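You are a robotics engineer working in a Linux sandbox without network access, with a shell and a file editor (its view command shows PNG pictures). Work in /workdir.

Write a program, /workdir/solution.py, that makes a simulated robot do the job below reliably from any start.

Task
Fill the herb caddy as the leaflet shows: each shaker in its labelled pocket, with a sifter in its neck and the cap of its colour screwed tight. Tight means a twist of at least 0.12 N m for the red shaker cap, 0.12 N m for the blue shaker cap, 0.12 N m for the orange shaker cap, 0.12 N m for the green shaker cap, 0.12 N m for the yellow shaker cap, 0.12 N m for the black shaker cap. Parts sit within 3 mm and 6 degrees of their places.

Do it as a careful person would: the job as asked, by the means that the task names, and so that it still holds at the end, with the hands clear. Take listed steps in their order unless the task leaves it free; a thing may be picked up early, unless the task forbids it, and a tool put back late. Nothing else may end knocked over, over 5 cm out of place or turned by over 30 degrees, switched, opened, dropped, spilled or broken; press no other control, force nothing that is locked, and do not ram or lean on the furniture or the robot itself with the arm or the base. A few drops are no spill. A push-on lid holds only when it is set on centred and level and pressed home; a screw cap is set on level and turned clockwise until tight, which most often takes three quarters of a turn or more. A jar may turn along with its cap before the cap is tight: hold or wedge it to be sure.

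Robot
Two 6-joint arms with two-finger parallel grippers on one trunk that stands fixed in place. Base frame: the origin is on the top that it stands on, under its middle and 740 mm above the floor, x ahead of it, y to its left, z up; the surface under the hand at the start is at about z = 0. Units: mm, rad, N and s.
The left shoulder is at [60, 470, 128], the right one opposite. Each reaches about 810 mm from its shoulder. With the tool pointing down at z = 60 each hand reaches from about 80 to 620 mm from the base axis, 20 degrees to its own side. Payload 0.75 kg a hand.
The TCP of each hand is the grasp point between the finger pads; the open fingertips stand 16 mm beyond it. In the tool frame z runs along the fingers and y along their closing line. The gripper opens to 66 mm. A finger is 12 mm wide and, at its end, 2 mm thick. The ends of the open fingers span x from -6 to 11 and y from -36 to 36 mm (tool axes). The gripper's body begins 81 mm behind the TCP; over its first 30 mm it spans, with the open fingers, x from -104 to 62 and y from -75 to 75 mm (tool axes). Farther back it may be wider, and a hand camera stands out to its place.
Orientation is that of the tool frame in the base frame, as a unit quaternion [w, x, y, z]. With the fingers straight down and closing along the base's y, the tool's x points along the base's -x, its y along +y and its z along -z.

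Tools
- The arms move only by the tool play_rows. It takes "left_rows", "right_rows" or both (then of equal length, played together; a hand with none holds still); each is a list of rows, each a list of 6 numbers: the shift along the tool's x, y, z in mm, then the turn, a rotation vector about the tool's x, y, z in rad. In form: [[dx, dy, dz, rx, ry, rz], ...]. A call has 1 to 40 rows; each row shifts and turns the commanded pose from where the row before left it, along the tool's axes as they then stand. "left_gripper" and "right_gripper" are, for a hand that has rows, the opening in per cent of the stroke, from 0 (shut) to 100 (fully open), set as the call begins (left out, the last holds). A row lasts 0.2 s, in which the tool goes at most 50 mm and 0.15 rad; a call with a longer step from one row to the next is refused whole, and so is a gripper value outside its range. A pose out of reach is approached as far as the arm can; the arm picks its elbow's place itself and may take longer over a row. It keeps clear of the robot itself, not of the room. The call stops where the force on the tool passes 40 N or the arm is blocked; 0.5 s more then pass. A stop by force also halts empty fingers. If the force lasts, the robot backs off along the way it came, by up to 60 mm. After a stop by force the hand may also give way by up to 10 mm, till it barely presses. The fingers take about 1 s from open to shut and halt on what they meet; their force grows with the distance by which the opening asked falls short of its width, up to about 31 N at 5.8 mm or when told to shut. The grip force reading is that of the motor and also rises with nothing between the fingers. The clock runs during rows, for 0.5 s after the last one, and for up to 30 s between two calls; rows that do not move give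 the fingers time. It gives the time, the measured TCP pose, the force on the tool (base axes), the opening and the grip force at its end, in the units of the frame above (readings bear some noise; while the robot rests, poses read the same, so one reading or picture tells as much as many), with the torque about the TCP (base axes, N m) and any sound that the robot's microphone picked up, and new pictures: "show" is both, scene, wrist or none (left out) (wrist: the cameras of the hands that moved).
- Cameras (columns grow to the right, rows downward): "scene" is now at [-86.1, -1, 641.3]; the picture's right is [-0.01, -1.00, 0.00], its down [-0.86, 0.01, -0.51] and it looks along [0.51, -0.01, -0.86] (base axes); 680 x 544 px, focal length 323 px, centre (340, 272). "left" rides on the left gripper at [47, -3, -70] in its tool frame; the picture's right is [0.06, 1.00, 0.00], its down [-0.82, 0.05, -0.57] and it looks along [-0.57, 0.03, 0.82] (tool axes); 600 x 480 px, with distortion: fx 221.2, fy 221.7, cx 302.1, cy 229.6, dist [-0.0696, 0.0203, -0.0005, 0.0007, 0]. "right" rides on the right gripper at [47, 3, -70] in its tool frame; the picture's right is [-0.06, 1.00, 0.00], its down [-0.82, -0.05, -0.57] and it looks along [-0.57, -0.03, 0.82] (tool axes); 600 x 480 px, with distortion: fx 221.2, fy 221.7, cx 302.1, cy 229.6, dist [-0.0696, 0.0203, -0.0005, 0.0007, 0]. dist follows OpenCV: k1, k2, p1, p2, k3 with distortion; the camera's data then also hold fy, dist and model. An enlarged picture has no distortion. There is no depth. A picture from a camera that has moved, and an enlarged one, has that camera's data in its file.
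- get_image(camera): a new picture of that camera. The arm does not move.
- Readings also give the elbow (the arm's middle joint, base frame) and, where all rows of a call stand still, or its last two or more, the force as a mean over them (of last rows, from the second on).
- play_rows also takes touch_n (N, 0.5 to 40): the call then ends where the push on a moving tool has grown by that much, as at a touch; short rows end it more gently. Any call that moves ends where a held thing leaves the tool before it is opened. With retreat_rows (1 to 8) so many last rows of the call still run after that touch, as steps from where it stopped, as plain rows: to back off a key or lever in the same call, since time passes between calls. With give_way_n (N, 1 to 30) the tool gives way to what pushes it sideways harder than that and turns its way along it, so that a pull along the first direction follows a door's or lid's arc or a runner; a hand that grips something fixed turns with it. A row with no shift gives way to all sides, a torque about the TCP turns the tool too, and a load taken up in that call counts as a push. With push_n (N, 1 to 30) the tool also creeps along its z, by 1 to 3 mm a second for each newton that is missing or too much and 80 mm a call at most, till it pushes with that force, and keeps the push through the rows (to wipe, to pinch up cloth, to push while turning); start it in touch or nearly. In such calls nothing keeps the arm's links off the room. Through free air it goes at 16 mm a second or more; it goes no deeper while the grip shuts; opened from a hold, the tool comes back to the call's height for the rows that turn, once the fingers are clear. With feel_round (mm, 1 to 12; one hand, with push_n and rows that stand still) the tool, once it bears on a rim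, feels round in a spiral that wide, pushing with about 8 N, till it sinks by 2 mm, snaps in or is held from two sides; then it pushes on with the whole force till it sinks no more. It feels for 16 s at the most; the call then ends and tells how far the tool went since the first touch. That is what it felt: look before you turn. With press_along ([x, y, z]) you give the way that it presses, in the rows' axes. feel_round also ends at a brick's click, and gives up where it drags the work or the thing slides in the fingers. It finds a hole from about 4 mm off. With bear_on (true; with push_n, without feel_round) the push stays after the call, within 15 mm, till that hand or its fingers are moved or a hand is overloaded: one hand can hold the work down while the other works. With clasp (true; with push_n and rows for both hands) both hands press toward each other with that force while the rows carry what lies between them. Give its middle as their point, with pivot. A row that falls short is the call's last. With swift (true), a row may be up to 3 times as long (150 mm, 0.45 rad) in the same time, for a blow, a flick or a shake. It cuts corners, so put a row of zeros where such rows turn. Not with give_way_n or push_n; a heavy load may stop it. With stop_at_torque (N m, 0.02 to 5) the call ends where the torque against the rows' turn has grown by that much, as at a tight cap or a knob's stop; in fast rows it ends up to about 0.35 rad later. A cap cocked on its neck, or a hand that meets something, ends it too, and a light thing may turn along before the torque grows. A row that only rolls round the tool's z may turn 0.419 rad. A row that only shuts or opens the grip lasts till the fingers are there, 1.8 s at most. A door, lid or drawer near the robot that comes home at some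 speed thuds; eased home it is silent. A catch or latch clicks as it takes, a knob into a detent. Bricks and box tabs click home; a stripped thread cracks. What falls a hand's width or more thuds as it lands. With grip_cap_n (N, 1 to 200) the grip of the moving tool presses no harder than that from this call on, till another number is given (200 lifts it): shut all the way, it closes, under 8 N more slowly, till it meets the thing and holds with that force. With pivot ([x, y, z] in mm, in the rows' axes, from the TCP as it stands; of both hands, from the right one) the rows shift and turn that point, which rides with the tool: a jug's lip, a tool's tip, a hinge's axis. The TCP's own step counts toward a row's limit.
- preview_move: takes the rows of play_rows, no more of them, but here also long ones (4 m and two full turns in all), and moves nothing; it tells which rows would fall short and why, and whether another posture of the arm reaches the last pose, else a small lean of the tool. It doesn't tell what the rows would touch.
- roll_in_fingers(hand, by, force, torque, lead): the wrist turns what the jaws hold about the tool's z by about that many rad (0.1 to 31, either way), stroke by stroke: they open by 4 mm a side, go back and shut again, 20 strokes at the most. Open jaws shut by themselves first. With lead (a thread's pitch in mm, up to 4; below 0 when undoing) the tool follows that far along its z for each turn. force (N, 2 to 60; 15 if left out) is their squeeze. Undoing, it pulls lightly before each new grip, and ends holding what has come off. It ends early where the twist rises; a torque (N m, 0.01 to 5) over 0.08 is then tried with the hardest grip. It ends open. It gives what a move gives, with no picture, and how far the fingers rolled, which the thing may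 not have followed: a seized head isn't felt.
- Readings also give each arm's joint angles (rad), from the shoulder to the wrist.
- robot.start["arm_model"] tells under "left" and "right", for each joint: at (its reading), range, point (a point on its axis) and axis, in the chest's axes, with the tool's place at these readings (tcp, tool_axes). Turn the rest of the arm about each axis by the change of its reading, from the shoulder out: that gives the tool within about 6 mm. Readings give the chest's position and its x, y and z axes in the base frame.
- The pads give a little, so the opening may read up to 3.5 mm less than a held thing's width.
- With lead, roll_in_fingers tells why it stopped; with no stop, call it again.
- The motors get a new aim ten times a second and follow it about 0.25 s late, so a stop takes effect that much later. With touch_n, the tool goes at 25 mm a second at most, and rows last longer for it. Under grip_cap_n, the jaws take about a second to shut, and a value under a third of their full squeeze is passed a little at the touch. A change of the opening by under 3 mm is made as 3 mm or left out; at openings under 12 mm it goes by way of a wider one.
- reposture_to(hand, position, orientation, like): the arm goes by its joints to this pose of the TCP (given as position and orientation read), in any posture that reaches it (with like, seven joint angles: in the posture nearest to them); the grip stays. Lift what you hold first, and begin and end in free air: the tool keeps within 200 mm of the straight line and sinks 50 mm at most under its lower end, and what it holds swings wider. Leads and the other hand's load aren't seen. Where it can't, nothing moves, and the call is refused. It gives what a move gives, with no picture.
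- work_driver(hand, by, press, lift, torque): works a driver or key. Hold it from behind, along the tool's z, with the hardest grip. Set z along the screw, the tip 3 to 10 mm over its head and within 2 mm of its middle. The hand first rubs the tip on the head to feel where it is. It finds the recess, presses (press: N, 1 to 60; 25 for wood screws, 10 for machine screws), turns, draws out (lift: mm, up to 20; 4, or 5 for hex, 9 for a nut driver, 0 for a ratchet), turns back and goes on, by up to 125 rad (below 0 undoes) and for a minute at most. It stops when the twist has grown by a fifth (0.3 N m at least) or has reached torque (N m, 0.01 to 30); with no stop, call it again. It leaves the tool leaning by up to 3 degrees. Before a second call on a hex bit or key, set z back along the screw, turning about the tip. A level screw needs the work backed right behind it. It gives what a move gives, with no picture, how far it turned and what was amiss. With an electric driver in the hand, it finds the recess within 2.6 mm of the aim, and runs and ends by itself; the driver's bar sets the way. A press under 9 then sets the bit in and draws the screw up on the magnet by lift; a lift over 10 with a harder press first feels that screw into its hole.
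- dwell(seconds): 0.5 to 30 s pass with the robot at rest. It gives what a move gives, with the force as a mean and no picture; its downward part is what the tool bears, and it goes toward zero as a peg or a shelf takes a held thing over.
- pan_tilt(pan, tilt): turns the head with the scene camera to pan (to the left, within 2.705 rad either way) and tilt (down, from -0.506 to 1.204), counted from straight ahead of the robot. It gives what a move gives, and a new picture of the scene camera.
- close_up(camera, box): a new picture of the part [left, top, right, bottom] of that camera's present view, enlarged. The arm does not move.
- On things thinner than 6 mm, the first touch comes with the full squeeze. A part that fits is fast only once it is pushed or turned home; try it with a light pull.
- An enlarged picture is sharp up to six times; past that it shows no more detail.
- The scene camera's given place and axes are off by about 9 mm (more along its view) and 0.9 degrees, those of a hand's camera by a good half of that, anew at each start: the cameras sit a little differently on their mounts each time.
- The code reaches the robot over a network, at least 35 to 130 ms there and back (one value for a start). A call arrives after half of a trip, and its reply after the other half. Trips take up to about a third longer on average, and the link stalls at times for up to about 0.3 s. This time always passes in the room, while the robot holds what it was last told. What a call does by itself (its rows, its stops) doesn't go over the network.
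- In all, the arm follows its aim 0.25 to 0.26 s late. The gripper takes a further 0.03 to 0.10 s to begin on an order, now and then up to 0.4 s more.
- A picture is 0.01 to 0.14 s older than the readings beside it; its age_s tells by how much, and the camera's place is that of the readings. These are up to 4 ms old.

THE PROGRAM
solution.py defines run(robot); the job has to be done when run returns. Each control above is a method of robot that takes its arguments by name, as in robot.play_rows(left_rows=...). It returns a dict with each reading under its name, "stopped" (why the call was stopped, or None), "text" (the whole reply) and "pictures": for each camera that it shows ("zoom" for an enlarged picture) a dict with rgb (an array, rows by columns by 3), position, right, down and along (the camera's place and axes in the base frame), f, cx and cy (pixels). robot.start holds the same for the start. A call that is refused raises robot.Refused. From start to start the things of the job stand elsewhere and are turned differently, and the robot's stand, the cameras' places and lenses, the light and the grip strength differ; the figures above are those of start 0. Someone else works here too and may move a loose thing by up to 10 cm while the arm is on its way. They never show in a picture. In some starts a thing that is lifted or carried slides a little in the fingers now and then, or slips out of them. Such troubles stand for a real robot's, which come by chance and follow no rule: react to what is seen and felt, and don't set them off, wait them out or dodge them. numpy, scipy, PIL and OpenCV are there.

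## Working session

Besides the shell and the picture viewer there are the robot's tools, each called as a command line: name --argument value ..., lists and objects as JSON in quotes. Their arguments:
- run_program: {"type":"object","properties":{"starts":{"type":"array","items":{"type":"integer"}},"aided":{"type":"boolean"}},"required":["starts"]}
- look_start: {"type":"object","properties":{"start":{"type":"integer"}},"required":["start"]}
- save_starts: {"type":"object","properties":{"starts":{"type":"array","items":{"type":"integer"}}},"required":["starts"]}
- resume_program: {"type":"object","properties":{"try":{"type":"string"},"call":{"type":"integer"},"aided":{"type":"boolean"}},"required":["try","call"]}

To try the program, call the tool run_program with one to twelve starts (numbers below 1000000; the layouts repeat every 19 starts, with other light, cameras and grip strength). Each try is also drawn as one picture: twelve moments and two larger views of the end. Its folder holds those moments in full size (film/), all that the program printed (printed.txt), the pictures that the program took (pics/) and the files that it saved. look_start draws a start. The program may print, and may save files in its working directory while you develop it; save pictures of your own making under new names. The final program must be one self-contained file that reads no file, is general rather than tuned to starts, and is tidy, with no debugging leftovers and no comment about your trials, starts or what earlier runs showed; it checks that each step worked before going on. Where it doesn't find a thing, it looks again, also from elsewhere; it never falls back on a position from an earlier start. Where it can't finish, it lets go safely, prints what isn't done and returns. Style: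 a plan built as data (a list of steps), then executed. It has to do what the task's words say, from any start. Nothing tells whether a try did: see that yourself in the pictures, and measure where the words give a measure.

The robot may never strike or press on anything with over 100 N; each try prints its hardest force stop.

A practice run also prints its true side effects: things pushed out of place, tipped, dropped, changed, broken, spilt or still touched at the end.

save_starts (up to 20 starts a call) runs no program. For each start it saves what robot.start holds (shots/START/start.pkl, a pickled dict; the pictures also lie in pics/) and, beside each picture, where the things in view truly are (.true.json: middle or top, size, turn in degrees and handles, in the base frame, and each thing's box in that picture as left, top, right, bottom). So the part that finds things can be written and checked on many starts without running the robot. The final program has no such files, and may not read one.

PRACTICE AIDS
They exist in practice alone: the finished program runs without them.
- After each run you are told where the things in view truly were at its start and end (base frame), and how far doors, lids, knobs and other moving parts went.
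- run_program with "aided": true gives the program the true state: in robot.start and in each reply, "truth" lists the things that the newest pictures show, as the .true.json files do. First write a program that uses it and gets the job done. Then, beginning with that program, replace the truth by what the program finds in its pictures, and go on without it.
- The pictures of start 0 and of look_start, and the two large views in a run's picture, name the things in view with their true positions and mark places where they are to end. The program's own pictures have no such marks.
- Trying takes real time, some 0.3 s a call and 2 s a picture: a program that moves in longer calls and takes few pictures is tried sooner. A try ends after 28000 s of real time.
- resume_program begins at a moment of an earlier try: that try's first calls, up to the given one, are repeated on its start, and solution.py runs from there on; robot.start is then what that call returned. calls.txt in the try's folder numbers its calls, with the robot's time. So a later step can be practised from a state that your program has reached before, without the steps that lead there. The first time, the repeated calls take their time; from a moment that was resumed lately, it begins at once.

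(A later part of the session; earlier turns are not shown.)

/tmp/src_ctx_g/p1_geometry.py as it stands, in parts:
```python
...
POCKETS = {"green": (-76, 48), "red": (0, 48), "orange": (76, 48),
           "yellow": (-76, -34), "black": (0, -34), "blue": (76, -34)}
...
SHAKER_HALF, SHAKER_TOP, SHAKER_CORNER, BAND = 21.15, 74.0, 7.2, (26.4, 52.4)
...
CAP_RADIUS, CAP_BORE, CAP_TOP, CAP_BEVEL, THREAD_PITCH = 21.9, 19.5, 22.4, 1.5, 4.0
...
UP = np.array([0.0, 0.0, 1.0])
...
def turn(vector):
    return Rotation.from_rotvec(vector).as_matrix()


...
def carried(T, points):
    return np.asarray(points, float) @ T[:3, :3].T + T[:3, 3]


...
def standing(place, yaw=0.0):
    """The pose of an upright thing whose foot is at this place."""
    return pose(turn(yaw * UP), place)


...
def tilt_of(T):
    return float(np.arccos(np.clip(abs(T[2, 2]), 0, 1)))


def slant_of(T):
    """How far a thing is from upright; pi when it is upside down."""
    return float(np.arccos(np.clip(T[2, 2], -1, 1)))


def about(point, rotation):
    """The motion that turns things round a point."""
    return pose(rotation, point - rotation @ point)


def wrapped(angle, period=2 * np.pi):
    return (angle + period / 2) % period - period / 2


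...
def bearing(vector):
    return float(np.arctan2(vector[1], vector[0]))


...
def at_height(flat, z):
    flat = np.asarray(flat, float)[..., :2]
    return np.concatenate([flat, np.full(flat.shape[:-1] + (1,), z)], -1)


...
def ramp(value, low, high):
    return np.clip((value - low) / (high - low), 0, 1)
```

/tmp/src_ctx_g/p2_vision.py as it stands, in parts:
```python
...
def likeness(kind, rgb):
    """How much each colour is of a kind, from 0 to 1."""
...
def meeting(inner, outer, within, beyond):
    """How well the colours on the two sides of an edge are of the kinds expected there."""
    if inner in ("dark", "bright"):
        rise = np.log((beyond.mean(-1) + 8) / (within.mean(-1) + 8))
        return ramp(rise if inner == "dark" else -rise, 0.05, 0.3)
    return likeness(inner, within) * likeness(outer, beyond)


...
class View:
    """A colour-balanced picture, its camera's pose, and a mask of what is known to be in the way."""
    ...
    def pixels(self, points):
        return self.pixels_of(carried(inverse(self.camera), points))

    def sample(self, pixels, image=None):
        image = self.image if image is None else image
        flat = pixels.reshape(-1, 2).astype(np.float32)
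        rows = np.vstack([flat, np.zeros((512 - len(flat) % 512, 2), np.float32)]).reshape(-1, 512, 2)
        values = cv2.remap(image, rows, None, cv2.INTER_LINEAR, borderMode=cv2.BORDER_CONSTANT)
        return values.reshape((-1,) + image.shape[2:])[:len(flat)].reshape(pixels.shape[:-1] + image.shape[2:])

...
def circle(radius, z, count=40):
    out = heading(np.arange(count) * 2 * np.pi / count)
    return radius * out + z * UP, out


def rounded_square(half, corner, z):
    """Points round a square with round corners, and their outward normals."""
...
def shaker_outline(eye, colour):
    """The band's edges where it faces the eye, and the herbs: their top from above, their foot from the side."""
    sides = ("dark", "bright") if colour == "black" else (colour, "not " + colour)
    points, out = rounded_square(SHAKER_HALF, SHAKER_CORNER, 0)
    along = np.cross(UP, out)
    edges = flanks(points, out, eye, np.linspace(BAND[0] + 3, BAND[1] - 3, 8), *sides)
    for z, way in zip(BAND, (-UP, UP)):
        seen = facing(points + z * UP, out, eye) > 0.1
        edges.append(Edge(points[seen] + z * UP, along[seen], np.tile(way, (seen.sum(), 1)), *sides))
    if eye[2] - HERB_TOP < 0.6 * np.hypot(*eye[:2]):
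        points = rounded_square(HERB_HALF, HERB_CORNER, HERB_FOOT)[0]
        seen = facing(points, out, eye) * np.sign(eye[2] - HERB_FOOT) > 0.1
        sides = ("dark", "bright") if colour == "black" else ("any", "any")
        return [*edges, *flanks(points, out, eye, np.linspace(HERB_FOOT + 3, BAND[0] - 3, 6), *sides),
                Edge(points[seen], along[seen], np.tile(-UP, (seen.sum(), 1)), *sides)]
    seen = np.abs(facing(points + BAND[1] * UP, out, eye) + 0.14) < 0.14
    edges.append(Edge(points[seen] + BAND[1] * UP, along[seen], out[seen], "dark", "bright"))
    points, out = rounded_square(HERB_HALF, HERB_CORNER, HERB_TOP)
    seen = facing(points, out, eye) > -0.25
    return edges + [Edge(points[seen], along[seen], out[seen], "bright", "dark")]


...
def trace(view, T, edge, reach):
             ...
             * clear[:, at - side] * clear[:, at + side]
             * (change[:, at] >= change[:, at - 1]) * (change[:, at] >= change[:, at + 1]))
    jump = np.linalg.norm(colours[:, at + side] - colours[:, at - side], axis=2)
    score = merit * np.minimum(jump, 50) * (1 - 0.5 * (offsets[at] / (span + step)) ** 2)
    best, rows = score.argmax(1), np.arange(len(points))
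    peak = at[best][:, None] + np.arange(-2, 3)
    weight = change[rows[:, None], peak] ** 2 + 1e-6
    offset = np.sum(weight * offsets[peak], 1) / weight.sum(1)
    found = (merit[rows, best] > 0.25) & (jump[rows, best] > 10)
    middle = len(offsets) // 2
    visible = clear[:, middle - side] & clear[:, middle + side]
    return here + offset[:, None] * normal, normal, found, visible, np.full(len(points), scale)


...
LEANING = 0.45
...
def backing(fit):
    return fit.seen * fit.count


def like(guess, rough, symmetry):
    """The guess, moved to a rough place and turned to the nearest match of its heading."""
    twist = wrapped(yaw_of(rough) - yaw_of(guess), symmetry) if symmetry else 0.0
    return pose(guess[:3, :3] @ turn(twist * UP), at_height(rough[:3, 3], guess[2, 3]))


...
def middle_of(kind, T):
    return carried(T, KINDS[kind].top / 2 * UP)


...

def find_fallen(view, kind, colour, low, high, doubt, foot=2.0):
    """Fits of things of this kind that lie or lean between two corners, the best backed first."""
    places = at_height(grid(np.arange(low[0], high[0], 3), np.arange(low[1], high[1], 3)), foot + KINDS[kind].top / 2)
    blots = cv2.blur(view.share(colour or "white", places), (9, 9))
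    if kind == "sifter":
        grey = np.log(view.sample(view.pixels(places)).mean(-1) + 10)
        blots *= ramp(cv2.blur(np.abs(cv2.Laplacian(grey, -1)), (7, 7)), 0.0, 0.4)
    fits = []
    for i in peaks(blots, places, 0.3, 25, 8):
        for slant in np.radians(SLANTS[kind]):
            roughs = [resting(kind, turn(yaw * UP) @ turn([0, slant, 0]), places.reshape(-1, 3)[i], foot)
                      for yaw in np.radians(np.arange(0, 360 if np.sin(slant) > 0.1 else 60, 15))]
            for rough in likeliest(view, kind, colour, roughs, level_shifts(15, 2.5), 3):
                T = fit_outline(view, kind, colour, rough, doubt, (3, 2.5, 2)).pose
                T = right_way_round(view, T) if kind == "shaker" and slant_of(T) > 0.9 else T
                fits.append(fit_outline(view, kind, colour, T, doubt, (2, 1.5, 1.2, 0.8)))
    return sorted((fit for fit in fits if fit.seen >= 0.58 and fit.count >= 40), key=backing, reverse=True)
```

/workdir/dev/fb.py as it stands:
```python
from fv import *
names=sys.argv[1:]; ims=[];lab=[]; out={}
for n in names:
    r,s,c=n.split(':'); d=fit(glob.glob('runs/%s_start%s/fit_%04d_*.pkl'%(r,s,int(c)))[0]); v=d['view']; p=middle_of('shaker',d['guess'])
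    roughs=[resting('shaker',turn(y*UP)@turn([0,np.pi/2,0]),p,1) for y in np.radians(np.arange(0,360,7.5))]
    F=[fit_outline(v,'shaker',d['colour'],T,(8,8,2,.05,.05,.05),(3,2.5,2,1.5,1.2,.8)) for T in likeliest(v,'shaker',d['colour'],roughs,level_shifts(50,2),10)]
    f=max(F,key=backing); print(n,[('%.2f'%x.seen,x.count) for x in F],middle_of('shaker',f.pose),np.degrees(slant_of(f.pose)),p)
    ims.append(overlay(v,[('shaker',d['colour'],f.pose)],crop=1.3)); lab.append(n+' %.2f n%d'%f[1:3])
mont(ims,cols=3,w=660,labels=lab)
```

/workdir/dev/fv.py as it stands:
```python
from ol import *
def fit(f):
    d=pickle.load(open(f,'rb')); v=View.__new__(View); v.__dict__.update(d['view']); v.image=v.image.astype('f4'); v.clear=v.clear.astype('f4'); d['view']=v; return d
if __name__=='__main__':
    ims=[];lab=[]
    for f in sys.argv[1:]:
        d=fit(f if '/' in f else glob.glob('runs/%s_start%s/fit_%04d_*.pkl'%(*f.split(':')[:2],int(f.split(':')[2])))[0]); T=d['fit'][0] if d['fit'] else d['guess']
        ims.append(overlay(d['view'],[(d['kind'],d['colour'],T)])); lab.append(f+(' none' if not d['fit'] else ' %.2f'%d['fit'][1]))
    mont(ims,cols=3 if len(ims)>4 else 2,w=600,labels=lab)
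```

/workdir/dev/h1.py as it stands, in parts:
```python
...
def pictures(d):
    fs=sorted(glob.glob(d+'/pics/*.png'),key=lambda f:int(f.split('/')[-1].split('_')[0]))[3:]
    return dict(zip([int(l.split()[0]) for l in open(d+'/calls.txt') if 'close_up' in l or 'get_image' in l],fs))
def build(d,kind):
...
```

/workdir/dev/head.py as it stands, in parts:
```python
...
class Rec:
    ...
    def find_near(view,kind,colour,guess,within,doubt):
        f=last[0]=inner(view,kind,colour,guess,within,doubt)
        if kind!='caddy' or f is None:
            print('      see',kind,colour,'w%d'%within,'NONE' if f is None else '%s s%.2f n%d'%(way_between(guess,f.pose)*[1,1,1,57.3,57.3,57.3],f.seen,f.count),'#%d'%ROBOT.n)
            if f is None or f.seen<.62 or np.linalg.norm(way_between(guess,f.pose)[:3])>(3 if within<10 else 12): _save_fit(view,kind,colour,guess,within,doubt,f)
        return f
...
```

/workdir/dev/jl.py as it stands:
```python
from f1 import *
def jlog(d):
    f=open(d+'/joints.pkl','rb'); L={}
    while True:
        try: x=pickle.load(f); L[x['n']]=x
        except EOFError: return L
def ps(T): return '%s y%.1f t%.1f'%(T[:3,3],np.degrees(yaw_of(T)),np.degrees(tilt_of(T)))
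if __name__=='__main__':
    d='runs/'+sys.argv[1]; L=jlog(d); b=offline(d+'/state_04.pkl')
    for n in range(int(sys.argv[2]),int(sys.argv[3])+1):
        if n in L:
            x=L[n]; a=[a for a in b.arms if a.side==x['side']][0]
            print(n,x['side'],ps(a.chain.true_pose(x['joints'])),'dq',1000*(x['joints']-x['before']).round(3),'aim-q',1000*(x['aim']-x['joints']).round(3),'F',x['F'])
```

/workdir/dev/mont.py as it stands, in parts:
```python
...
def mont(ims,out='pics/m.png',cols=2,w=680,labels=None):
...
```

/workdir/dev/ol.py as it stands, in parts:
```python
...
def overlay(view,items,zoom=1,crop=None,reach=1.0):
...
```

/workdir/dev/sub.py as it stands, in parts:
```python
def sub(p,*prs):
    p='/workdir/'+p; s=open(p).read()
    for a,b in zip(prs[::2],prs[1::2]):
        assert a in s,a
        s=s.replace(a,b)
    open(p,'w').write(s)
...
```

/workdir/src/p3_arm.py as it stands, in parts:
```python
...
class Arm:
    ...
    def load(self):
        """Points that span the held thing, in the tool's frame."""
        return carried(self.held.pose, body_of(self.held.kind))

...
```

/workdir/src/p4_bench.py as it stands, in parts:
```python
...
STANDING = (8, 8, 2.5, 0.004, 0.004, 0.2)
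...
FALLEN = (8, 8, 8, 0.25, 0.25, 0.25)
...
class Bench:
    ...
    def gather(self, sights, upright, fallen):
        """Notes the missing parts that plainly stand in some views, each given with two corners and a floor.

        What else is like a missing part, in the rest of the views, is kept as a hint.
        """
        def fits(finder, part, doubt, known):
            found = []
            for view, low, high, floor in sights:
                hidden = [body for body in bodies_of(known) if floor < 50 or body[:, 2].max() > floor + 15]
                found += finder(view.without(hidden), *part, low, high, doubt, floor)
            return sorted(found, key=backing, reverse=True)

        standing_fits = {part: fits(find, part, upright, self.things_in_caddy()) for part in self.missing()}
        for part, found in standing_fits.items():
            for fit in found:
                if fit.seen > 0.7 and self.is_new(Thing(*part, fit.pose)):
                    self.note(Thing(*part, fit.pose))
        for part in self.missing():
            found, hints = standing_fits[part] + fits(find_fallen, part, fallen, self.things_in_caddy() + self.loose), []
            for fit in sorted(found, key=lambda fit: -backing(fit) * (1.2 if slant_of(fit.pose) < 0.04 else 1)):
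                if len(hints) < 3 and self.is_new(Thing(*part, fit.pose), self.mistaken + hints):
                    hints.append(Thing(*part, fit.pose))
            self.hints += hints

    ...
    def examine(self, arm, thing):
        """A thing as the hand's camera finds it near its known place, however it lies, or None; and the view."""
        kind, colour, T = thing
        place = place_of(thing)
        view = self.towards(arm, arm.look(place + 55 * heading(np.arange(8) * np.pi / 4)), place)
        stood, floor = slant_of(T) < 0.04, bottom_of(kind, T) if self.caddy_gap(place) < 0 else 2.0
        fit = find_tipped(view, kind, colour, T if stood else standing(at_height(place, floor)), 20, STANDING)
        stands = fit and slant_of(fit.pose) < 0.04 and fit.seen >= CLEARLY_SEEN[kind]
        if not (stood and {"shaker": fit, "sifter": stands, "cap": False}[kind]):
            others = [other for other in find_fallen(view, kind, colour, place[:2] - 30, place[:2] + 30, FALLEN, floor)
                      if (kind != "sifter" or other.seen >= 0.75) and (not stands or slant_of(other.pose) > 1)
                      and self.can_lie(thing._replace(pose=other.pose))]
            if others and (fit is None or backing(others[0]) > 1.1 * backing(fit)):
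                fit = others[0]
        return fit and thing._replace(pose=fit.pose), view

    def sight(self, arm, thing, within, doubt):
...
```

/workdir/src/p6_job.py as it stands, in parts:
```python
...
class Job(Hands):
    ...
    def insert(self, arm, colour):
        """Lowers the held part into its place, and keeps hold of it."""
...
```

View /workdir/pics/m.png

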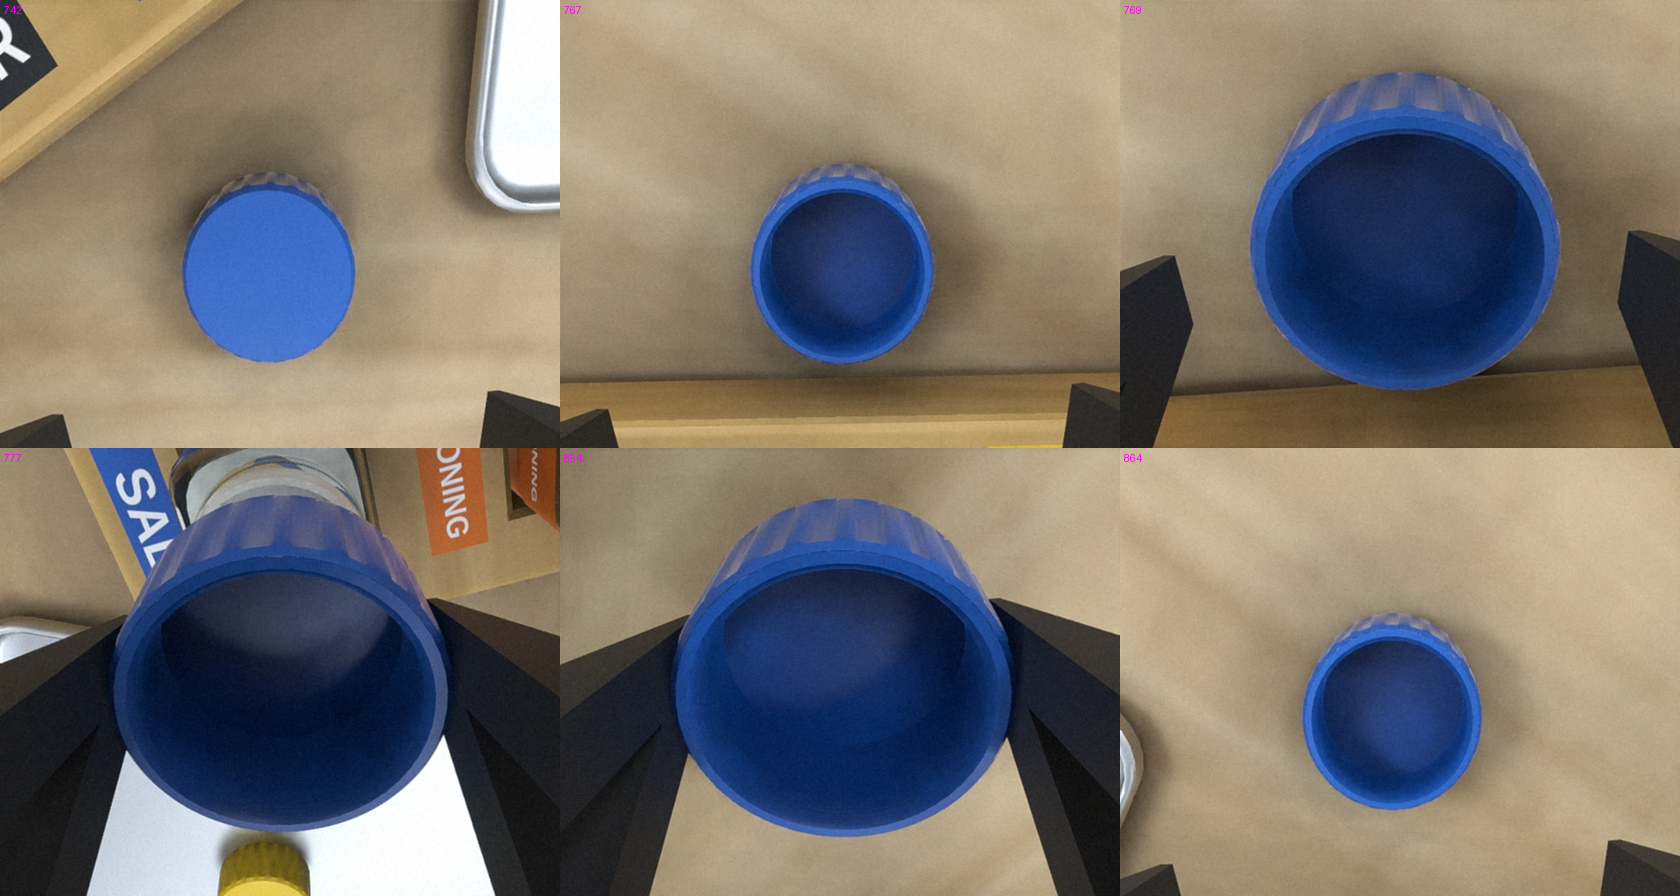

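```bash
cd /workdir && cat dev/h1.py dev/f1.py | head -60
```

```text
# dataset of close-ups from a dev run's log
from jl import *
import re
def pictures(d):
    fs=sorted(glob.glob(d+'/pics/*.png'),key=lambda f:int(f.split('/')[-1].split('_')[0]))[3:]
    return dict(zip([int(l.split()[0]) for l in open(d+'/calls.txt') if 'close_up' in l or 'get_image' in l],fs))
def build(d,kind):
    P=pictures(d); L=jlog(d); lines=open(d+'/out.txt').read().split('\n'); out=[]; b=None; place=None
    for i,l in enumerate(lines):
        if l.startswith('STEP'):
            k=int(l.split()[1]); f=d+'/state_%02d.pkl'%k
            if k>3 and os.path.exists(f) and os.path.getsize(f)>1e5: b=offline(f)
        m=re.match(r'      see %s (\w+) w(\d+) (.*) #(\d+)'%kind,l)
        if not m or b is None or 'NONE' in l or m[2]=='2': continue
        n=int(m[4]); colour=None if kind=='sifter' else m[1]; nxt=lines[i+1].strip(); num=lambda s:np.array(re.search(r'\[([^\]]*)\]',s)[1].split(),float)
        x=L[max(k for k in L if k<n)]; a=[a for a in b.arms if a.side==x['side']][0]; a.joints=x['joints'].copy()
        pic=load(P[n]); full=[f for k,f in P.items() if k<n and f.endswith(a.side+'.png')][-3:]
        for f in full:
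            g=balance_of(load(f)['rgb']); a.gains=a.gains if g is None else g
        a.opening=[float(re.search(r'op ([\d.]+)',q)[1]) for q in open(d+'/moves.txt') if q.split()[0].isdigit() and int(q.split()[0])<n and ' '+a.side in q][-1]
        a.robot.close_up=lambda **k:{'pictures':{'zoom':pic}}
        v=a.look(np.zeros((2,3)))
        if nxt.startswith('examine'): place=num(nxt); typ='examine'; T=standing(at_height(place,2))
        elif nxt.startswith('check_held'):
            typ='held'; p=np.radians(float(re.search(r' p(-?\d+)',nxt)[1])); T=a.tool@pose(turn([0,-p,0])@DOWN,num(nxt))
        elif nxt.startswith('confirm'): typ='confirm'; T=b.pocket(m[1])@standing(num(nxt))
        elif nxt.startswith('pick') : typ='sight'; T=standing(at_height(place,2))
        else: continue
        out.append(dict(name='%s:%d'%(d[-3:],n),type=typ,kind=kind,colour=colour,guess=T,tool=a.tool,view={**v.__dict__,'maps':{},'image':v.image.astype('f2'),'clear':v.clear.astype('u1')}))
    return out
if __name__=='__main__':
    D=[x for d in sorted(glob.glob('runs/%s_*'%sys.argv[1])) for x in build(d,sys.argv[2])]
    pickle.dump(D,open('/tmp/%s_%s.pkl'%tuple(sys.argv[1:3]),'wb')); print(len(D),[(t,sum(x['type']==t for x in D)) for t in('examine','sight','held','confirm')])
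from ol import *
class FR:
    Refused=Exception
def offline(path):
    d=pickle.load(open(path,'rb')); r=FR(); r.start=d['start']; b=Job(r)
    b.__dict__.update({k:v for k,v in (d.get('own') or {k:d[k] for k in('levelling','caddy','seated')}).items()}); b.loose=[Thing(*t) for t in d['loose']]
    b.overview=View.__new__(View); b.overview.__dict__.update(d['overview']); b.overview.image=b.overview.image.astype('f4')
    for a,x in zip(b.arms,d['arms']):
        a.chain.errors=x.pop('errors'); h=x.pop('held'); a.__dict__.update(x); a.held=h and Thing(*h)
    return b
def topmap(b,z=0):
    G=at_height(grid(np.arange(600,-120,-2),np.arange(600,-600,-2)),z)
    im=np.clip(b.overview.sample(b.overview.pixels(G)),0,255).astype('u1')
    return G,np.ascontiguousarray(im)
def px(p): return (int((600-p[1])/2),int((600-p[0])/2))
if __name__=='__main__':
    ims=[];lab=[]
    for f in sys.argv[1:]:
        b=offline(f); G,im=topmap(b); o=b.open_table(G)
        im[(o>32)&(o<37)]=(0,160,0); im[o==0]=(im[o==0]*.6).astype('u1')
        t0=time.time()
        P,room=b.free_places(b.arms); p=P[room.argmax()]; cv2.circle(im,px(p),14,(255,0,0),2); print(f,'relay',p,room.max())
        for a in b.arms:
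            t0=time.time(); p,yaw=b.turning_place(a); print('  turn',a.side,p,np.degrees(yaw).round(),'r',a.chain.radius(p).round(),'%.1fs'%(time.time()-t0))
            cv2.circle(im,px(p),14,(0,0,255),2); cv2.line(im,px(p),px(p+80*heading(yaw)),(0,0,255),2)
        ims.append(im); lab.append(f[5:])
    mont(ims,cols=3,w=600,labels=lab)
```

```bash
cd /workdir && cat > dev/ud.py <<'EOF'
# rim/hollow contrast of caps at examine
from h1 import *
from multiprocessing import Pool
def hollowness(view,T):
    rim,inside=(view.sample(view.pixels(carried(T,circle(r,CAP_TOP)[0]))).mean(-1)+8 for r in (20.2,17))
    return float(np.median(np.log(rim/inside)))
def one(d):
    out=[]
    try: D=build(d,'cap')
    except Exception as e: return [(d,'err',repr(e))]
    for x in D:
        if x['type']!='examine': continue
        v=View.__new__(View); v.__dict__.update(x['view']); v.image=v.image.astype('f4'); v.clear=v.clear.astype('f4')
        f=find_near(v,'cap',x['colour'],x['guess'],20,STANDING)
        if f: out.append((d[5:8]+':'+x['name'],x['colour'],hollowness(v,f.pose),f.seen))
    return out
ds=[d for p in sys.argv[1:] for d in sorted(glob.glob('runs/%s_*'%p))]
R=[x for r in Pool(2).map(one,ds) for x in r]
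print([x for x in R if x[1]=='err'][:3]); R=[x for x in R if x[1]!='err']
for c in POCKETS:
    S=sorted([x for x in R if x[1]==c],key=lambda x:x[2]); print(c,len(S),'%.2f'%S[0][2],'%.2f'%S[len(S)//2][2],[(x[0],'%.2f'%x[2],'%.2f'%x[3]) for x in S[-6:]])
EOF
python3 dev/ud.py 040 041 045; grep -B3 "examine.*slant 1[5-8][0-9]" runs/0[234]*/out.txt | grep 'see cap' | cut -c1-140
```

```text
[('runs/045_start140', 'err', "IndexError('too many indices for array: array is 0-dimensional, but 1 were indexed')")]
green 37 -0.02 0.00 [('040:114:582', '0.01', '0.99'), ('040:112:615', '0.01', '0.98'), ('041:125:568', '0.01', '0.99'), ('041:129:575', '0.01', '1.00'), ('040:119:593', '0.01', '0.98'), ('041:124:571', '0.02', '0.96')]
red 29 -0.01 0.00 [('041:127:535', '0.01', '1.00'), ('040:115:575', '0.01', '0.98'), ('041:124:512', '0.01', '1.00'), ('041:126:561', '0.01', '1.00'), ('045:133:480', '0.01', '0.99'), ('045:132:587', '0.01', '0.92')]
orange 39 -0.00 0.00 [('045:134:846', '0.00', '1.00'), ('040:115:486', '0.00', '1.00'), ('041:128:413', '0.00', '0.99'), ('041:126:509', '0.00', '1.00'), ('045:133:428', '0.01', '0.98'), ('041:129:441', '0.01', '1.00')]
yellow 41 -0.01 0.00 [('041:124:771', '0.01', '1.00'), ('045:138:1005', '0.01', '1.00'), ('045:134:1212', '0.01', '1.00'), ('041:127:820', '0.01', '1.00'), ('040:115:906', '0.01', '1.00'), ('040:113:814', '0.01', '1.00')]
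black 32 -0.00 0.01 [('040:114:718', '0.02', '1.00'), ('045:137:903', '0.02', '0.99'), ('041:126:741', '0.02', '0.99'), ('040:112:762', '0.02', '1.00'), ('041:130:739', '0.03', '1.00'), ('040:115:800', '0.03', '0.97')]
blue 41 -0.01 0.00 [('040:119:648', '0.01', '1.00'), ('041:129:661', '0.01', '1.00'), ('040:115:711', '0.01', '0.99'), ('045:138:902', '0.01', '1.00'), ('045:138:864', '0.61', '0.98'), ('045:138:767', '0.63', '1.00')]
runs/033_start0/out.txt-      see cap green w20 [-3.2  0.6  2.5  3.7 -1.9 -3.6] s0.82 n61 #129
runs/033_start0/out.txt-      see cap green w20 [ 0.2  0.5  0.2 -2.5 -0.5  2. ] s0.89 n107 #131
runs/033_start0/out.txt-      see cap orange w20 [-2.7 -1.4  3.6  0.4 -2.7 -4.4] s0.79 n69 #169
runs/033_start0/out.txt-      see cap orange w20 [-0.3  0.6 -2.9 -1.6  6.   3.5] s0.66 n75 #171
runs/033_start5/out.txt-      see cap black w20 [-3.   0.4  3.9  0.6 -1.1 -2.4] s1.00 n84 #141
runs/033_start5/out.txt-      see cap black w20 [ 0.5  0.   0.9  0.2 -2.4 -7.8] s0.93 n112 #143
runs/045_start133/out.txt-      see cap red w20 NONE #506
runs/045_start138/out.txt-      see cap blue w20 [-0.4 -0.7  3.   0.1 -0.  -3.5] s0.97 n89 #864
runs/045_start140/out.txt-      see cap orange w20 [3.8 1.5 2.4 0.1 0.  4.4] s0.53 n47 #689
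```

```bash
cd /workdir && ls runs/033_start5/*.pkl runs/033_start0/*.pkl runs/045_start133/fit_05*| head -40; cat > /tmp/t.py <<'EOF'
import sys; sys.path.insert(0,'/workdir/dev')
from h1 import *
from fv import fit
ims=[];lab=[]
for d,ns in (('runs/033_start5',(141,143)),('runs/033_start0',(129,131,169,171))):
    P=pictures(d)
    for n in ns: ims.append(load(P[n])['rgb']); lab.append(str(n))
mont(ims,cols=3,w=500,labels=lab)
im=ims[0].astype(float).mean(-1); print(im.shape); print(np.round(im[im.shape[0]//2+20,180:420:3]).astype(int))
EOF
python3 /tmp/t.py
```

```text
runs/033_start0/fit_0173_cap.pkl
runs/033_start0/fit_0190_cap.pkl
runs/033_start0/fit_0233_shaker.pkl
runs/033_start0/joints.pkl
runs/033_start0/state_01.pkl
runs/033_start0/state_02.pkl
runs/033_start0/state_03.pkl
runs/033_start0/state_end.pkl
runs/033_start0/state_up.pkl
runs/033_start5/fit_0071_cap.pkl
runs/033_start5/fit_0110_sifter.pkl
runs/033_start5/fit_0170_cap.pkl
runs/033_start5/fit_0201_shaker.pkl
runs/033_start5/fit_0212_shaker.pkl
runs/033_start5/fit_0233_sifter.pkl
runs/033_start5/joints.pkl
runs/033_start5/state_01.pkl
runs/033_start5/state_02.pkl
runs/033_start5/state_03.pkl
runs/033_start5/state_end.pkl
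runs/033_start5/state_up.pkl
runs/045_start133/fit_0506_cap.pkl
runs/045_start133/fit_0526_cap.pkl
(479, 600)
[152 149 148 147 144 142 138 135 136 134 133 135 136 139 141  54  58  61  47  31  29  21  24  26  26  27  28  30  29  31  34  37  40  39  40  43  42  43  43  45  44  43
  43  44  44  43  43  42  42  40  39  41  39  39  39  38  36  37  34  33  33  32  33  31  32  30  28  28  29  22  23  51  55  54  61 154 154 155 156 154]
```

```bash
cd /workdir && cat > /tmp/ed3.py <<'EOF'
import sys; sys.path.insert(0,'/workdir/dev')
from sub import *
sub('src/p2_vision.py',
'''def find_fallen(view''','''def right_way_up(view, T):
    """A cap's pose, or that pose turned over: from above, its hollow is darker than the rim round it."""
    over = about(CAP_TOP / 2 * UP, turn([np.pi, 0, 0]))
    upright = T if T[2, 2] > 0 else T @ over
    rim, inside = (view.sample(view.pixels(carried(upright, circle(radius, CAP_TOP)[0]))).mean(-1) + 8
                   for radius in (CAP_BORE + 0.7, CAP_BORE - 2.5))
    return upright @ over if np.median(rim / inside) > 1.2 else upright


def find_fallen(view''')
sub('src/p4_bench.py',
'''        return fit and thing._replace(pose=fit.pose), view
''','''        if fit and kind == "cap" and tilt_of(fit.pose) < LEANING:
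            fit = fit._replace(pose=right_way_up(view, fit.pose))
        return fit and thing._replace(pose=fit.pose), view
''')
EOF
python3 /tmp/ed3.py && dev/build.sh dev/full.py; python3 dev/fb.py 045:139:288 045:139:306 045:139:350 045:139:406 045:139:459 045:134:519 && cat dev/fc.py
```

```text
2217 solution.py
045:139:288 [('0.49', 42), ('0.51', 43), ('0.58', 49), ('0.46', 38), ('0.49', 40), ('0.37', 30), ('0.46', 38), ('0.33', 27), ('0.34', 28), ('0.29', 26)] [202.68 176.97  19.02] 97.22461857815802 [206.45 162.18  35.65]
045:139:306 [('0.52', 44), ('0.52', 44), ('0.51', 42), ('0.44', 36), ('0.43', 35), ('0.54', 44), ('0.34', 28), ('0.34', 39), ('0.34', 28), ('0.31', 26)] [205.87 161.25  21.2 ] 86.95788812932145 [202.36 159.45  43.46]
045:139:350 [('0.45', 38), ('0.49', 42), ('0.47', 39), ('0.52', 43), ('0.46', 39), ('0.51', 43), ('0.26', 22), ('0.35', 30), ('0.30', 34), ('0.36', 31)] [216.39 177.85  21.52] 94.15790561573593 [207.69 155.59  57.76]
045:139:406 [('0.63', 73), ('0.62', 71), ('0.46', 51), ('0.53', 59), ('0.31', 29), ('0.31', 29), ('0.42', 48), ('0.52', 44), ('0.18', 21), ('0.33', 28)] [206.13 161.66  22.69] 89.33583512222911 [204.83 191.53  63.07]
045:139:459 [('0.63', 72), ('0.63', 73), ('0.46', 51), ('0.40', 34), ('0.24', 23), ('0.34', 29), ('0.51', 57), ('0.41', 34), ('0.30', 28), ('0.38', 44)] [206.03 161.52  22.25] 89.3867007902237 [205.07 189.91  59.94]
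045:134:519 [('0.64', 61), ('0.59', 55), ('0.46', 43), ('0.39', 32), ('0.46', 38), ('0.37', 30), ('0.46', 43), ('0.32', 26), ('0.32', 26), ('0.32', 26)] [176.57  79.32  21.05] 90.56238109433713 [179.19  90.63  37.  ]
from fv import *
np.set_printoptions(precision=0)
for n in sys.argv[1:]:
    r,s,c=n.split(':'); d=fit(glob.glob('runs/%s_start%s/fit_%04d_*.pkl'%(r,s,int(c)))[0]); v=d['view']; p=middle_of('shaker',d['guess'])
    roughs=[resting('shaker',turn(y*UP)@turn([0,np.pi/2,0]),p,1) for y in np.radians(np.arange(0,360,7.5))]
    F=[fit_outline(v,'shaker',d['colour'],T,(8,8,2,.05,.05,.05),(3,2.5,2,1.5,1.2,.8)) for T in likeliest(v,'shaker',d['colour'],roughs,level_shifts(50,2),10)]
    T=max(F,key=backing).pose; print(n)
    for e in shaker_outline(carried(inverse(T),v.camera[:3,3]),'black'):
        print('  z',e.points[:,2].mean().round(),len(e.points),[np.median(v.sample(v.pixels(carried(T,e.points+k*e.out))),0) for k in(-2,-1,-.5,0,.5,1,2)], trace(v,T,e,1.)[2].mean().round(2))
```

View /workdir/pics/m.png

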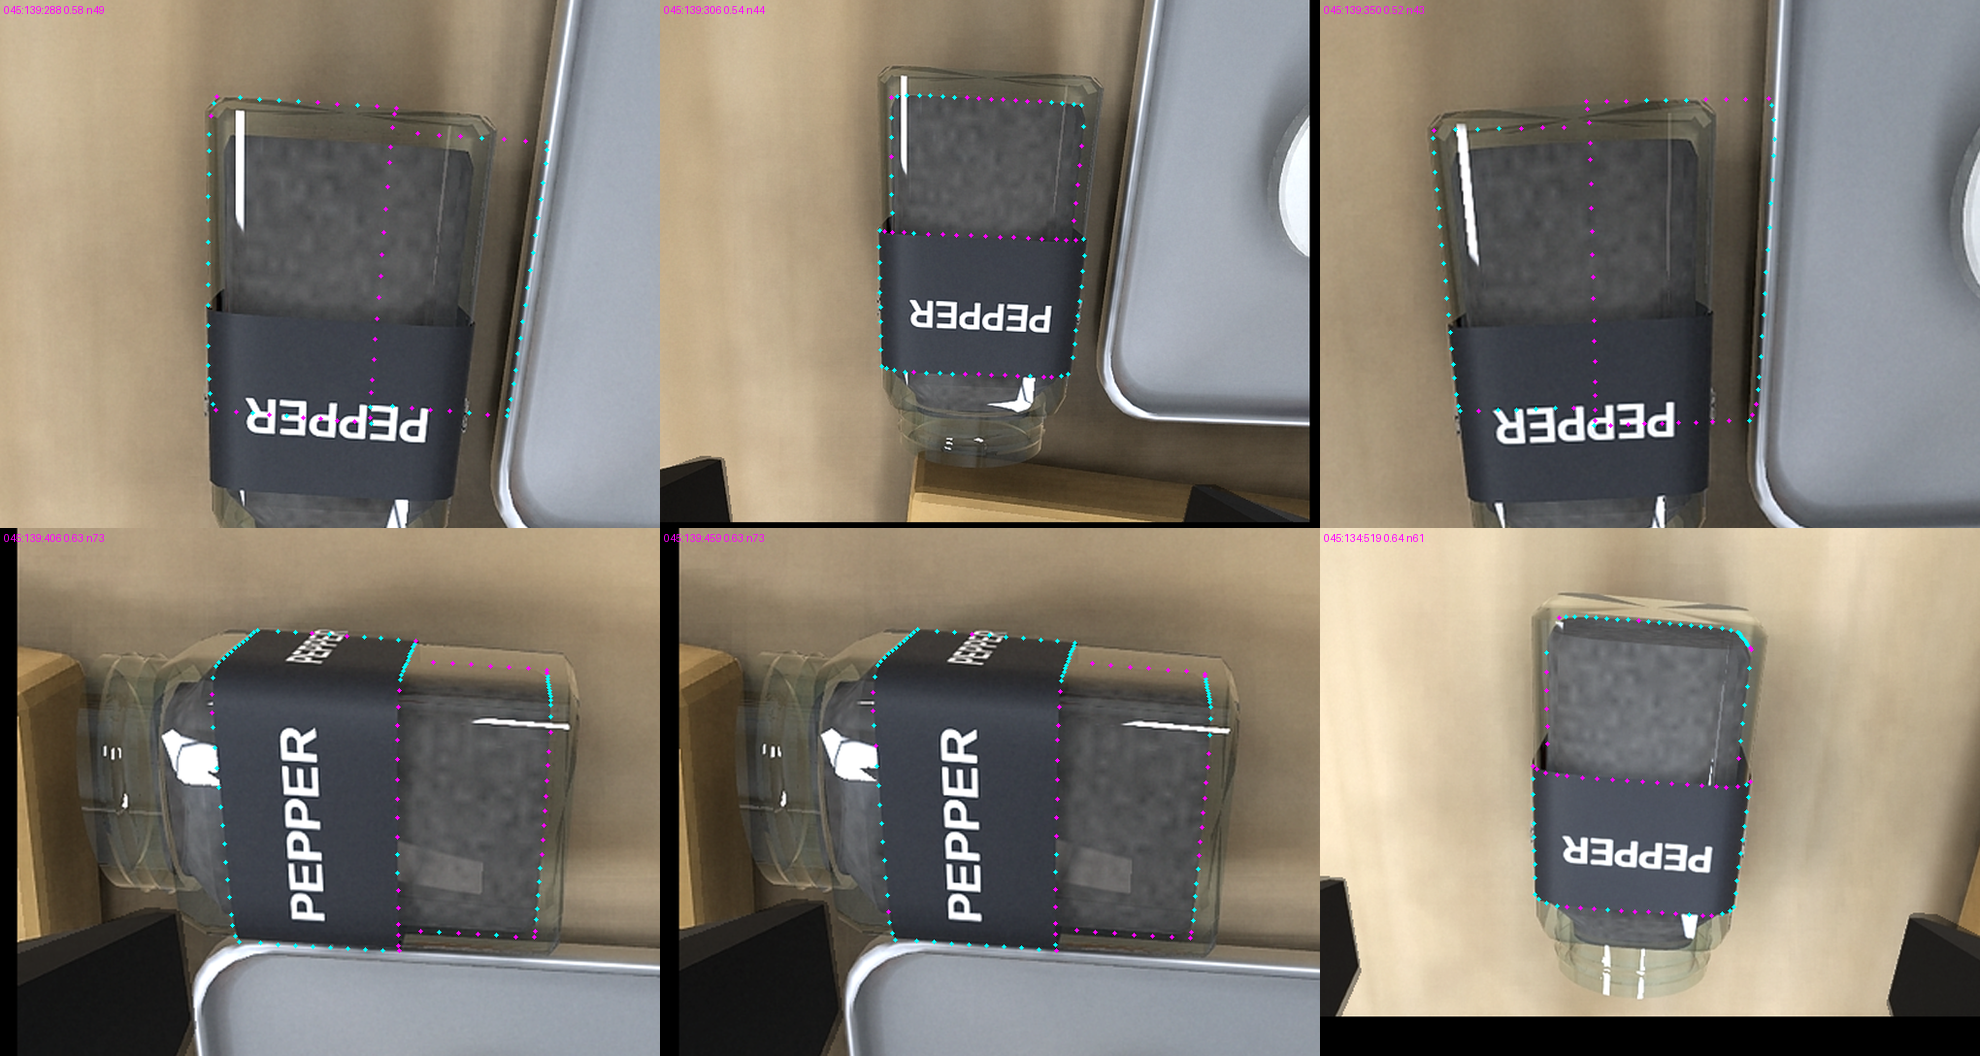

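```bash
cd /workdir && cat > dev/fb2.py <<'EOF'
from fv import *
import ol
from multiprocessing import Pool
names='045:139:288 045:139:306 045:139:350 045:139:406 045:139:459 045:134:519 040:121:244'.split()
def one(n):
    r,s,c=n.split(':'); d=fit(glob.glob('runs/%s_start%s/fit_%04d_*.pkl'%(r,s,int(c)))[0]); v=d['view']; p=middle_of('shaker',d['guess'])
    F=find_fallen(v,'shaker',d['colour'],p[:2]-30,p[:2]+30,FALLEN,2.0)
    g=find_near(v,'shaker',d['colour'],standing(at_height(p,2)),20,STANDING)
    return n,[tuple(f) for f in F],g and tuple(g)
ims=[];lab=[]
for n,F,g in Pool(2).map(one,names):
    r,s,c=n.split(':'); d=fit(glob.glob('runs/%s_start%s/fit_%04d_*.pkl'%(r,s,int(c)))[0]); v=d['view']
    print(n,'standing',g and '%.2f n%d'%g[1:3],[('%.2f n%d'%f[1:3],str(middle_of('shaker',f[0]).round()),round(np.degrees(slant_of(f[0]))),round(np.degrees(bearing(f[0][:3,2])))) for f in F[:4]])
    ims.append(overlay(v,[('shaker',d['colour'],F[0][0])] if F else [],crop=1.3 if F else None)); lab.append(n)
mont(ims,cols=4,w=490,labels=lab)
EOF
python3 dev/fb2.py; cp src/p2_vision.py /tmp/p2_before_pepper.py; cat > /tmp/ed4.py <<'EOF'
import sys; sys.path.insert(0,'/workdir/dev')
from sub import *
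sub('src/p2_vision.py',
'''    if inner in ("dark", "bright"):
        rise = np.log((beyond.mean(-1) + 8) / (within.mean(-1) + 8))
        return ramp(rise if inner == "dark" else -rise, 0.05, 0.3)
    return likeness(inner, within) * likeness(outer, beyond)
''','''    if inner not in ("dark", "bright", "slate"):
        return likeness(inner, within) * likeness(outer, beyond)
    rise = np.log((beyond.mean(-1) + 8) / (within.mean(-1) + 8))
    if inner == "slate":
        warmth, outer_warmth = (np.log((rgb[..., 0] + 8) / (rgb[..., 2] + 8)) for rgb in (within, beyond))
        return ramp(rise + outer_warmth - warmth, 0.05, 0.3) * ramp(-warmth, -0.3, -0.15)
    return ramp(rise if inner == "dark" else -rise, 0.05, 0.3)
''',
'''    sides = ("dark", "bright") if colour == "black" else (colour, "not " + colour)
    points, out = rounded_square(SHAKER_HALF''','''    sides = ("slate", "bright") if colour == "black" else (colour, "not " + colour)
    points, out = rounded_square(SHAKER_HALF''',
'''        sides = ("dark", "bright") if colour == "black" else ("any", "any")
''','''        sides = sides if colour == "black" else ("any", "any")
''')
EOF
python3 /tmp/ed4.py; echo; python3 dev/fb2.py
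```

```text
045:139:288 standing 0.55 n42 []
045:139:306 standing None [('0.58 n56', '[216. 175.  19.]', 95, 2), ('0.59 n48', '[207. 165.  35.]', 89, -87)]
045:139:350 standing None [('0.59 n59', '[211. 166.  51.]', 47, 102), ('0.79 n44', '[252. 166.  47.]', 18, 118)]
045:139:406 standing None [('0.63 n72', '[206. 162.  23.]', 89, -87), ('0.63 n72', '[206. 162.  22.]', 89, -86), ('0.62 n71', '[206. 162.  23.]', 89, -86)]
045:139:459 standing None [('0.64 n74', '[206. 161.  22.]', 89, -86), ('0.63 n72', '[206. 162.  22.]', 89, -86), ('0.65 n61', '[202. 166.  33.]', 95, -85), ('0.63 n59', '[203. 166.  32.]', 96, -85)]
045:134:519 standing None [('0.70 n72', '[177.  77.  25.]', 114, -90), ('0.68 n70', '[177.  77.  25.]', 114, -90), ('0.68 n70', '[177.  77.  26.]', 119, -90), ('0.69 n66', '[177.  77.  26.]', 119, -90)]
040:121:244 standing None [('0.69 n65', '[312. -97.  37.]', 105, 88), ('0.68 n64', '[312. -94.  28.]', 102, 88), ('0.65 n61', '[314. -97.  36.]', 106, 88), ('0.59 n59', '[313. -91.  26.]', 93, 88)]

045:139:288 standing 0.55 n42 [('0.59 n67', '[207. 170.  41.]', 27, 83), ('0.65 n55', '[206. 160.  23.]', 81, -86), ('0.60 n58', '[207. 166.  29.]', 95, -86)]
045:139:306 standing None [('0.80 n66', '[206. 161.  22.]', 85, -86), ('0.78 n64', '[206. 161.  21.]', 86, -86), ('0.77 n63', '[206. 161.  21.]', 87, -86), ('0.60 n56', '[207. 166.  29.]', 96, -86)]
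045:139:350 standing None [('0.63 n52', '[208. 160.  24.]', 82, -87), ('0.62 n51', '[206. 159.  27.]', 76, -85)]
045:139:406 standing None [('0.68 n78', '[206. 162.  22.]', 89, -86), ('0.68 n78', '[206. 162.  22.]', 89, -86), ('0.64 n60', '[203. 166.  33.]', 94, -85), ('0.66 n54', '[207. 162.  22.]', 91, -86)]
045:139:459 standing None [('0.71 n82', '[206. 162.  22.]', 89, -86), ('0.70 n81', '[206. 162.  22.]', 89, -86), ('0.70 n81', '[206. 162.  22.]', 89, -86), ('0.69 n79', '[206. 162.  22.]', 89, -86)]
045:134:519 standing None [('0.74 n71', '[177.  79.  21.]', 90, -90), ('0.74 n71', '[177.  79.  21.]', 90, -90), ('0.72 n68', '[177.  79.  21.]', 90, -90), ('0.71 n67', '[177.  79.  21.]', 90, -90)]
040:121:244 standing None [('0.71 n67', '[314. -97.  36.]', 106, 88), ('0.69 n65', '[313. -97.  37.]', 105, 89), ('0.67 n67', '[313. -93.  26.]', 100, 88), ('0.63 n66', '[313. -97.  38.]', 104, 88)]
```

```bash
cd /workdir && cat > /tmp/ed5.py <<'EOF'
import sys; sys.path.insert(0,'/workdir/dev')
from sub import *
sub('src/p2_vision.py',
'''(jump[rows, best] > 10)''','''(jump[rows, best] > (6 if edge.inner == "slate" else 10))''',
'''def like(guess''','''def likelihood(fit):
    """A fit's backing, raised if the thing stands or lies flat."""
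    return backing(fit) * (1.2 if abs(wrapped(slant_of(fit.pose), np.pi / 2)) < 0.16 else 1)


def like(guess''',
'''fit.count >= 40), key=backing, reverse=True)''','''fit.count >= 40), key=likelihood, reverse=True)''',
'''the best backed first''','''the likeliest first''')
sub('src/p4_bench.py',
'''sorted(found, key=lambda fit: -backing(fit) * (1.2 if slant_of(fit.pose) < 0.04 else 1)):''','''sorted(found, key=likelihood, reverse=True):''')
EOF
python3 /tmp/ed5.py; python3 dev/fb2.py; cat dev/ht2.py; ls /tmp/*.pkl
```

```text
045:139:288 standing 0.55 n42 [('0.79 n65', '[206. 161.  22.]', 84, -86), ('0.60 n65', '[207. 170.  42.]', 26, 82), ('0.58 n66', '[207. 170.  41.]', 27, 84), ('0.60 n49', '[209. 161.  24.]', 82, -86)]
045:139:306 standing None [('0.83 n68', '[206. 161.  22.]', 85, -86), ('0.83 n68', '[206. 161.  22.]', 86, -86), ('0.82 n68', '[206. 161.  22.]', 87, -86), ('0.82 n67', '[205. 161.  22.]', 88, -87)]
045:139:350 standing None [('0.65 n53', '[209. 160.  24.]', 81, -87), ('0.65 n53', '[208. 160.  23.]', 85, -86), ('0.60 n56', '[205. 166.  33.]', 95, -86), ('0.62 n51', '[209. 160.  24.]', 83, -86)]
045:139:406 standing None [('0.69 n79', '[206. 162.  22.]', 89, -86), ('0.69 n79', '[206. 162.  22.]', 89, -86), ('0.76 n62', '[208. 163.  22.]', 93, -85), ('0.63 n59', '[203. 166.  32.]', 95, -85)]
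045:139:459 standing None [('0.74 n85', '[206. 162.  22.]', 89, -86), ('0.74 n85', '[206. 162.  22.]', 89, -86), ('0.72 n83', '[206. 162.  22.]', 89, -86), ('0.71 n82', '[206. 161.  22.]', 89, -86)]
045:134:519 standing None [('0.78 n75', '[177.  79.  21.]', 90, -90), ('0.77 n74', '[177.  79.  21.]', 90, -90), ('0.76 n71', '[177.  79.  21.]', 90, -90), ('0.74 n70', '[176.  79.  21.]', 90, -90)]
040:121:244 standing None [('0.72 n68', '[312. -97.  36.]', 106, 88), ('0.71 n67', '[314. -97.  35.]', 106, 88), ('0.70 n66', '[313. -94.  28.]', 102, 88), ('0.61 n57', '[313. -91.  25.]', 93, 88)]
from ol import *
from multiprocessing import Pool
def nominal(d):
    g=GRASPS[d['kind']]; s=d['seat']
    if abs(pitch_of(s))>.5: return s
    t=yaw_of(s); t-=wrapped(t,np.pi/2) if d['kind']=='shaker' else 0
    return pose(DOWN@turn(-t*UP),(g.ahead,0,g.height))
def one(i):
    d=D[i]; view,kind,colour,tool=d['view'],d['kind'],d['colour'],d['tool']; guess=tool@nominal(d)
    best = fit_outline(view, kind, colour, guess, (2, 1, 2, 0.015, 0.01, 0.1), (3, 2.5, 2, 1.5, 1.2, 1, 0.8), tool)
    swung = [about(tool[:3, 3], turn(pitch * tool[:3, 1])) @ guess for pitch in np.arange(-0.64, 0.65, 0.08)]
    slides = grid(np.arange(-10, 11, 2), np.arange(-10, 21, 2)).reshape(-1, 2) @ tool[:3, [0, 2]].T
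    others=[fit_outline(view, kind, colour, rough, (3, 1, 3, 0.015, 0.05, 0.1), (2, 1.5, 1.2, 1, 0.8), tool) for rough in likeliest(view, kind, colour, swung, slides, 8)]
    return tuple(best),[tuple(o) for o in others]
D=[x for r in sys.argv[2:] for x in views('/tmp/held_%s_%s.pkl'%(r,sys.argv[1]))]
with Pool(2) as p: R=p.map(one,range(len(D)))
def s(d,f): T=inverse(d['tool'])@f.pose; return '%s p%.0f s%.2f n%d'%(np.round(T[:3,3],1),np.degrees(pitch_of(T)),f.seen,f.count)
N=[]
for d,(b,os_) in zip(D,R):
    b=Fit(*b); o=max((Fit(*o) for o in os_),key=backing); T=inverse(d['tool'])@b.pose
    if backing(o)>1.15*backing(b): print(d['name'],d['colour'],s(d,b),'|',s(d,o),'r%.2f'%(backing(o)/max(backing(b),1)))
    elif abs(pitch_of(T))<.3: N.append(np.r_[T[:3,3],np.degrees(pitch_of(T)),b.seen,d['colour']=='black'])
N=np.array(N); print(len(N),N.mean(0),N.std(0),np.percentile(N[:,4],[1,5,25])); B=N[N[:,5]>0]
if len(B): print('black',B.mean(0),B.std(0),B[:,4].min())
/tmp/034_cap.pkl
/tmp/038_caddy.pkl
/tmp/fallen.pkl
/tmp/fx_cap.pkl
/tmp/fx_shaker.pkl
/tmp/fx_sifter.pkl
/tmp/held_040_cap.pkl
/tmp/held_040_shaker.pkl
/tmp/held_040_sifter.pkl
/tmp/held_041_cap.pkl
/tmp/held_041_shaker.pkl
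/tmp/held_041_sifter.pkl
/tmp/held_045_cap.pkl
/tmp/held_045_shaker.pkl
/tmp/held_045_sifter.pkl
/tmp/ht_cap.pkl
/tmp/ht_shaker.pkl
/tmp/ht_sifter.pkl
/tmp/j.pkl
```

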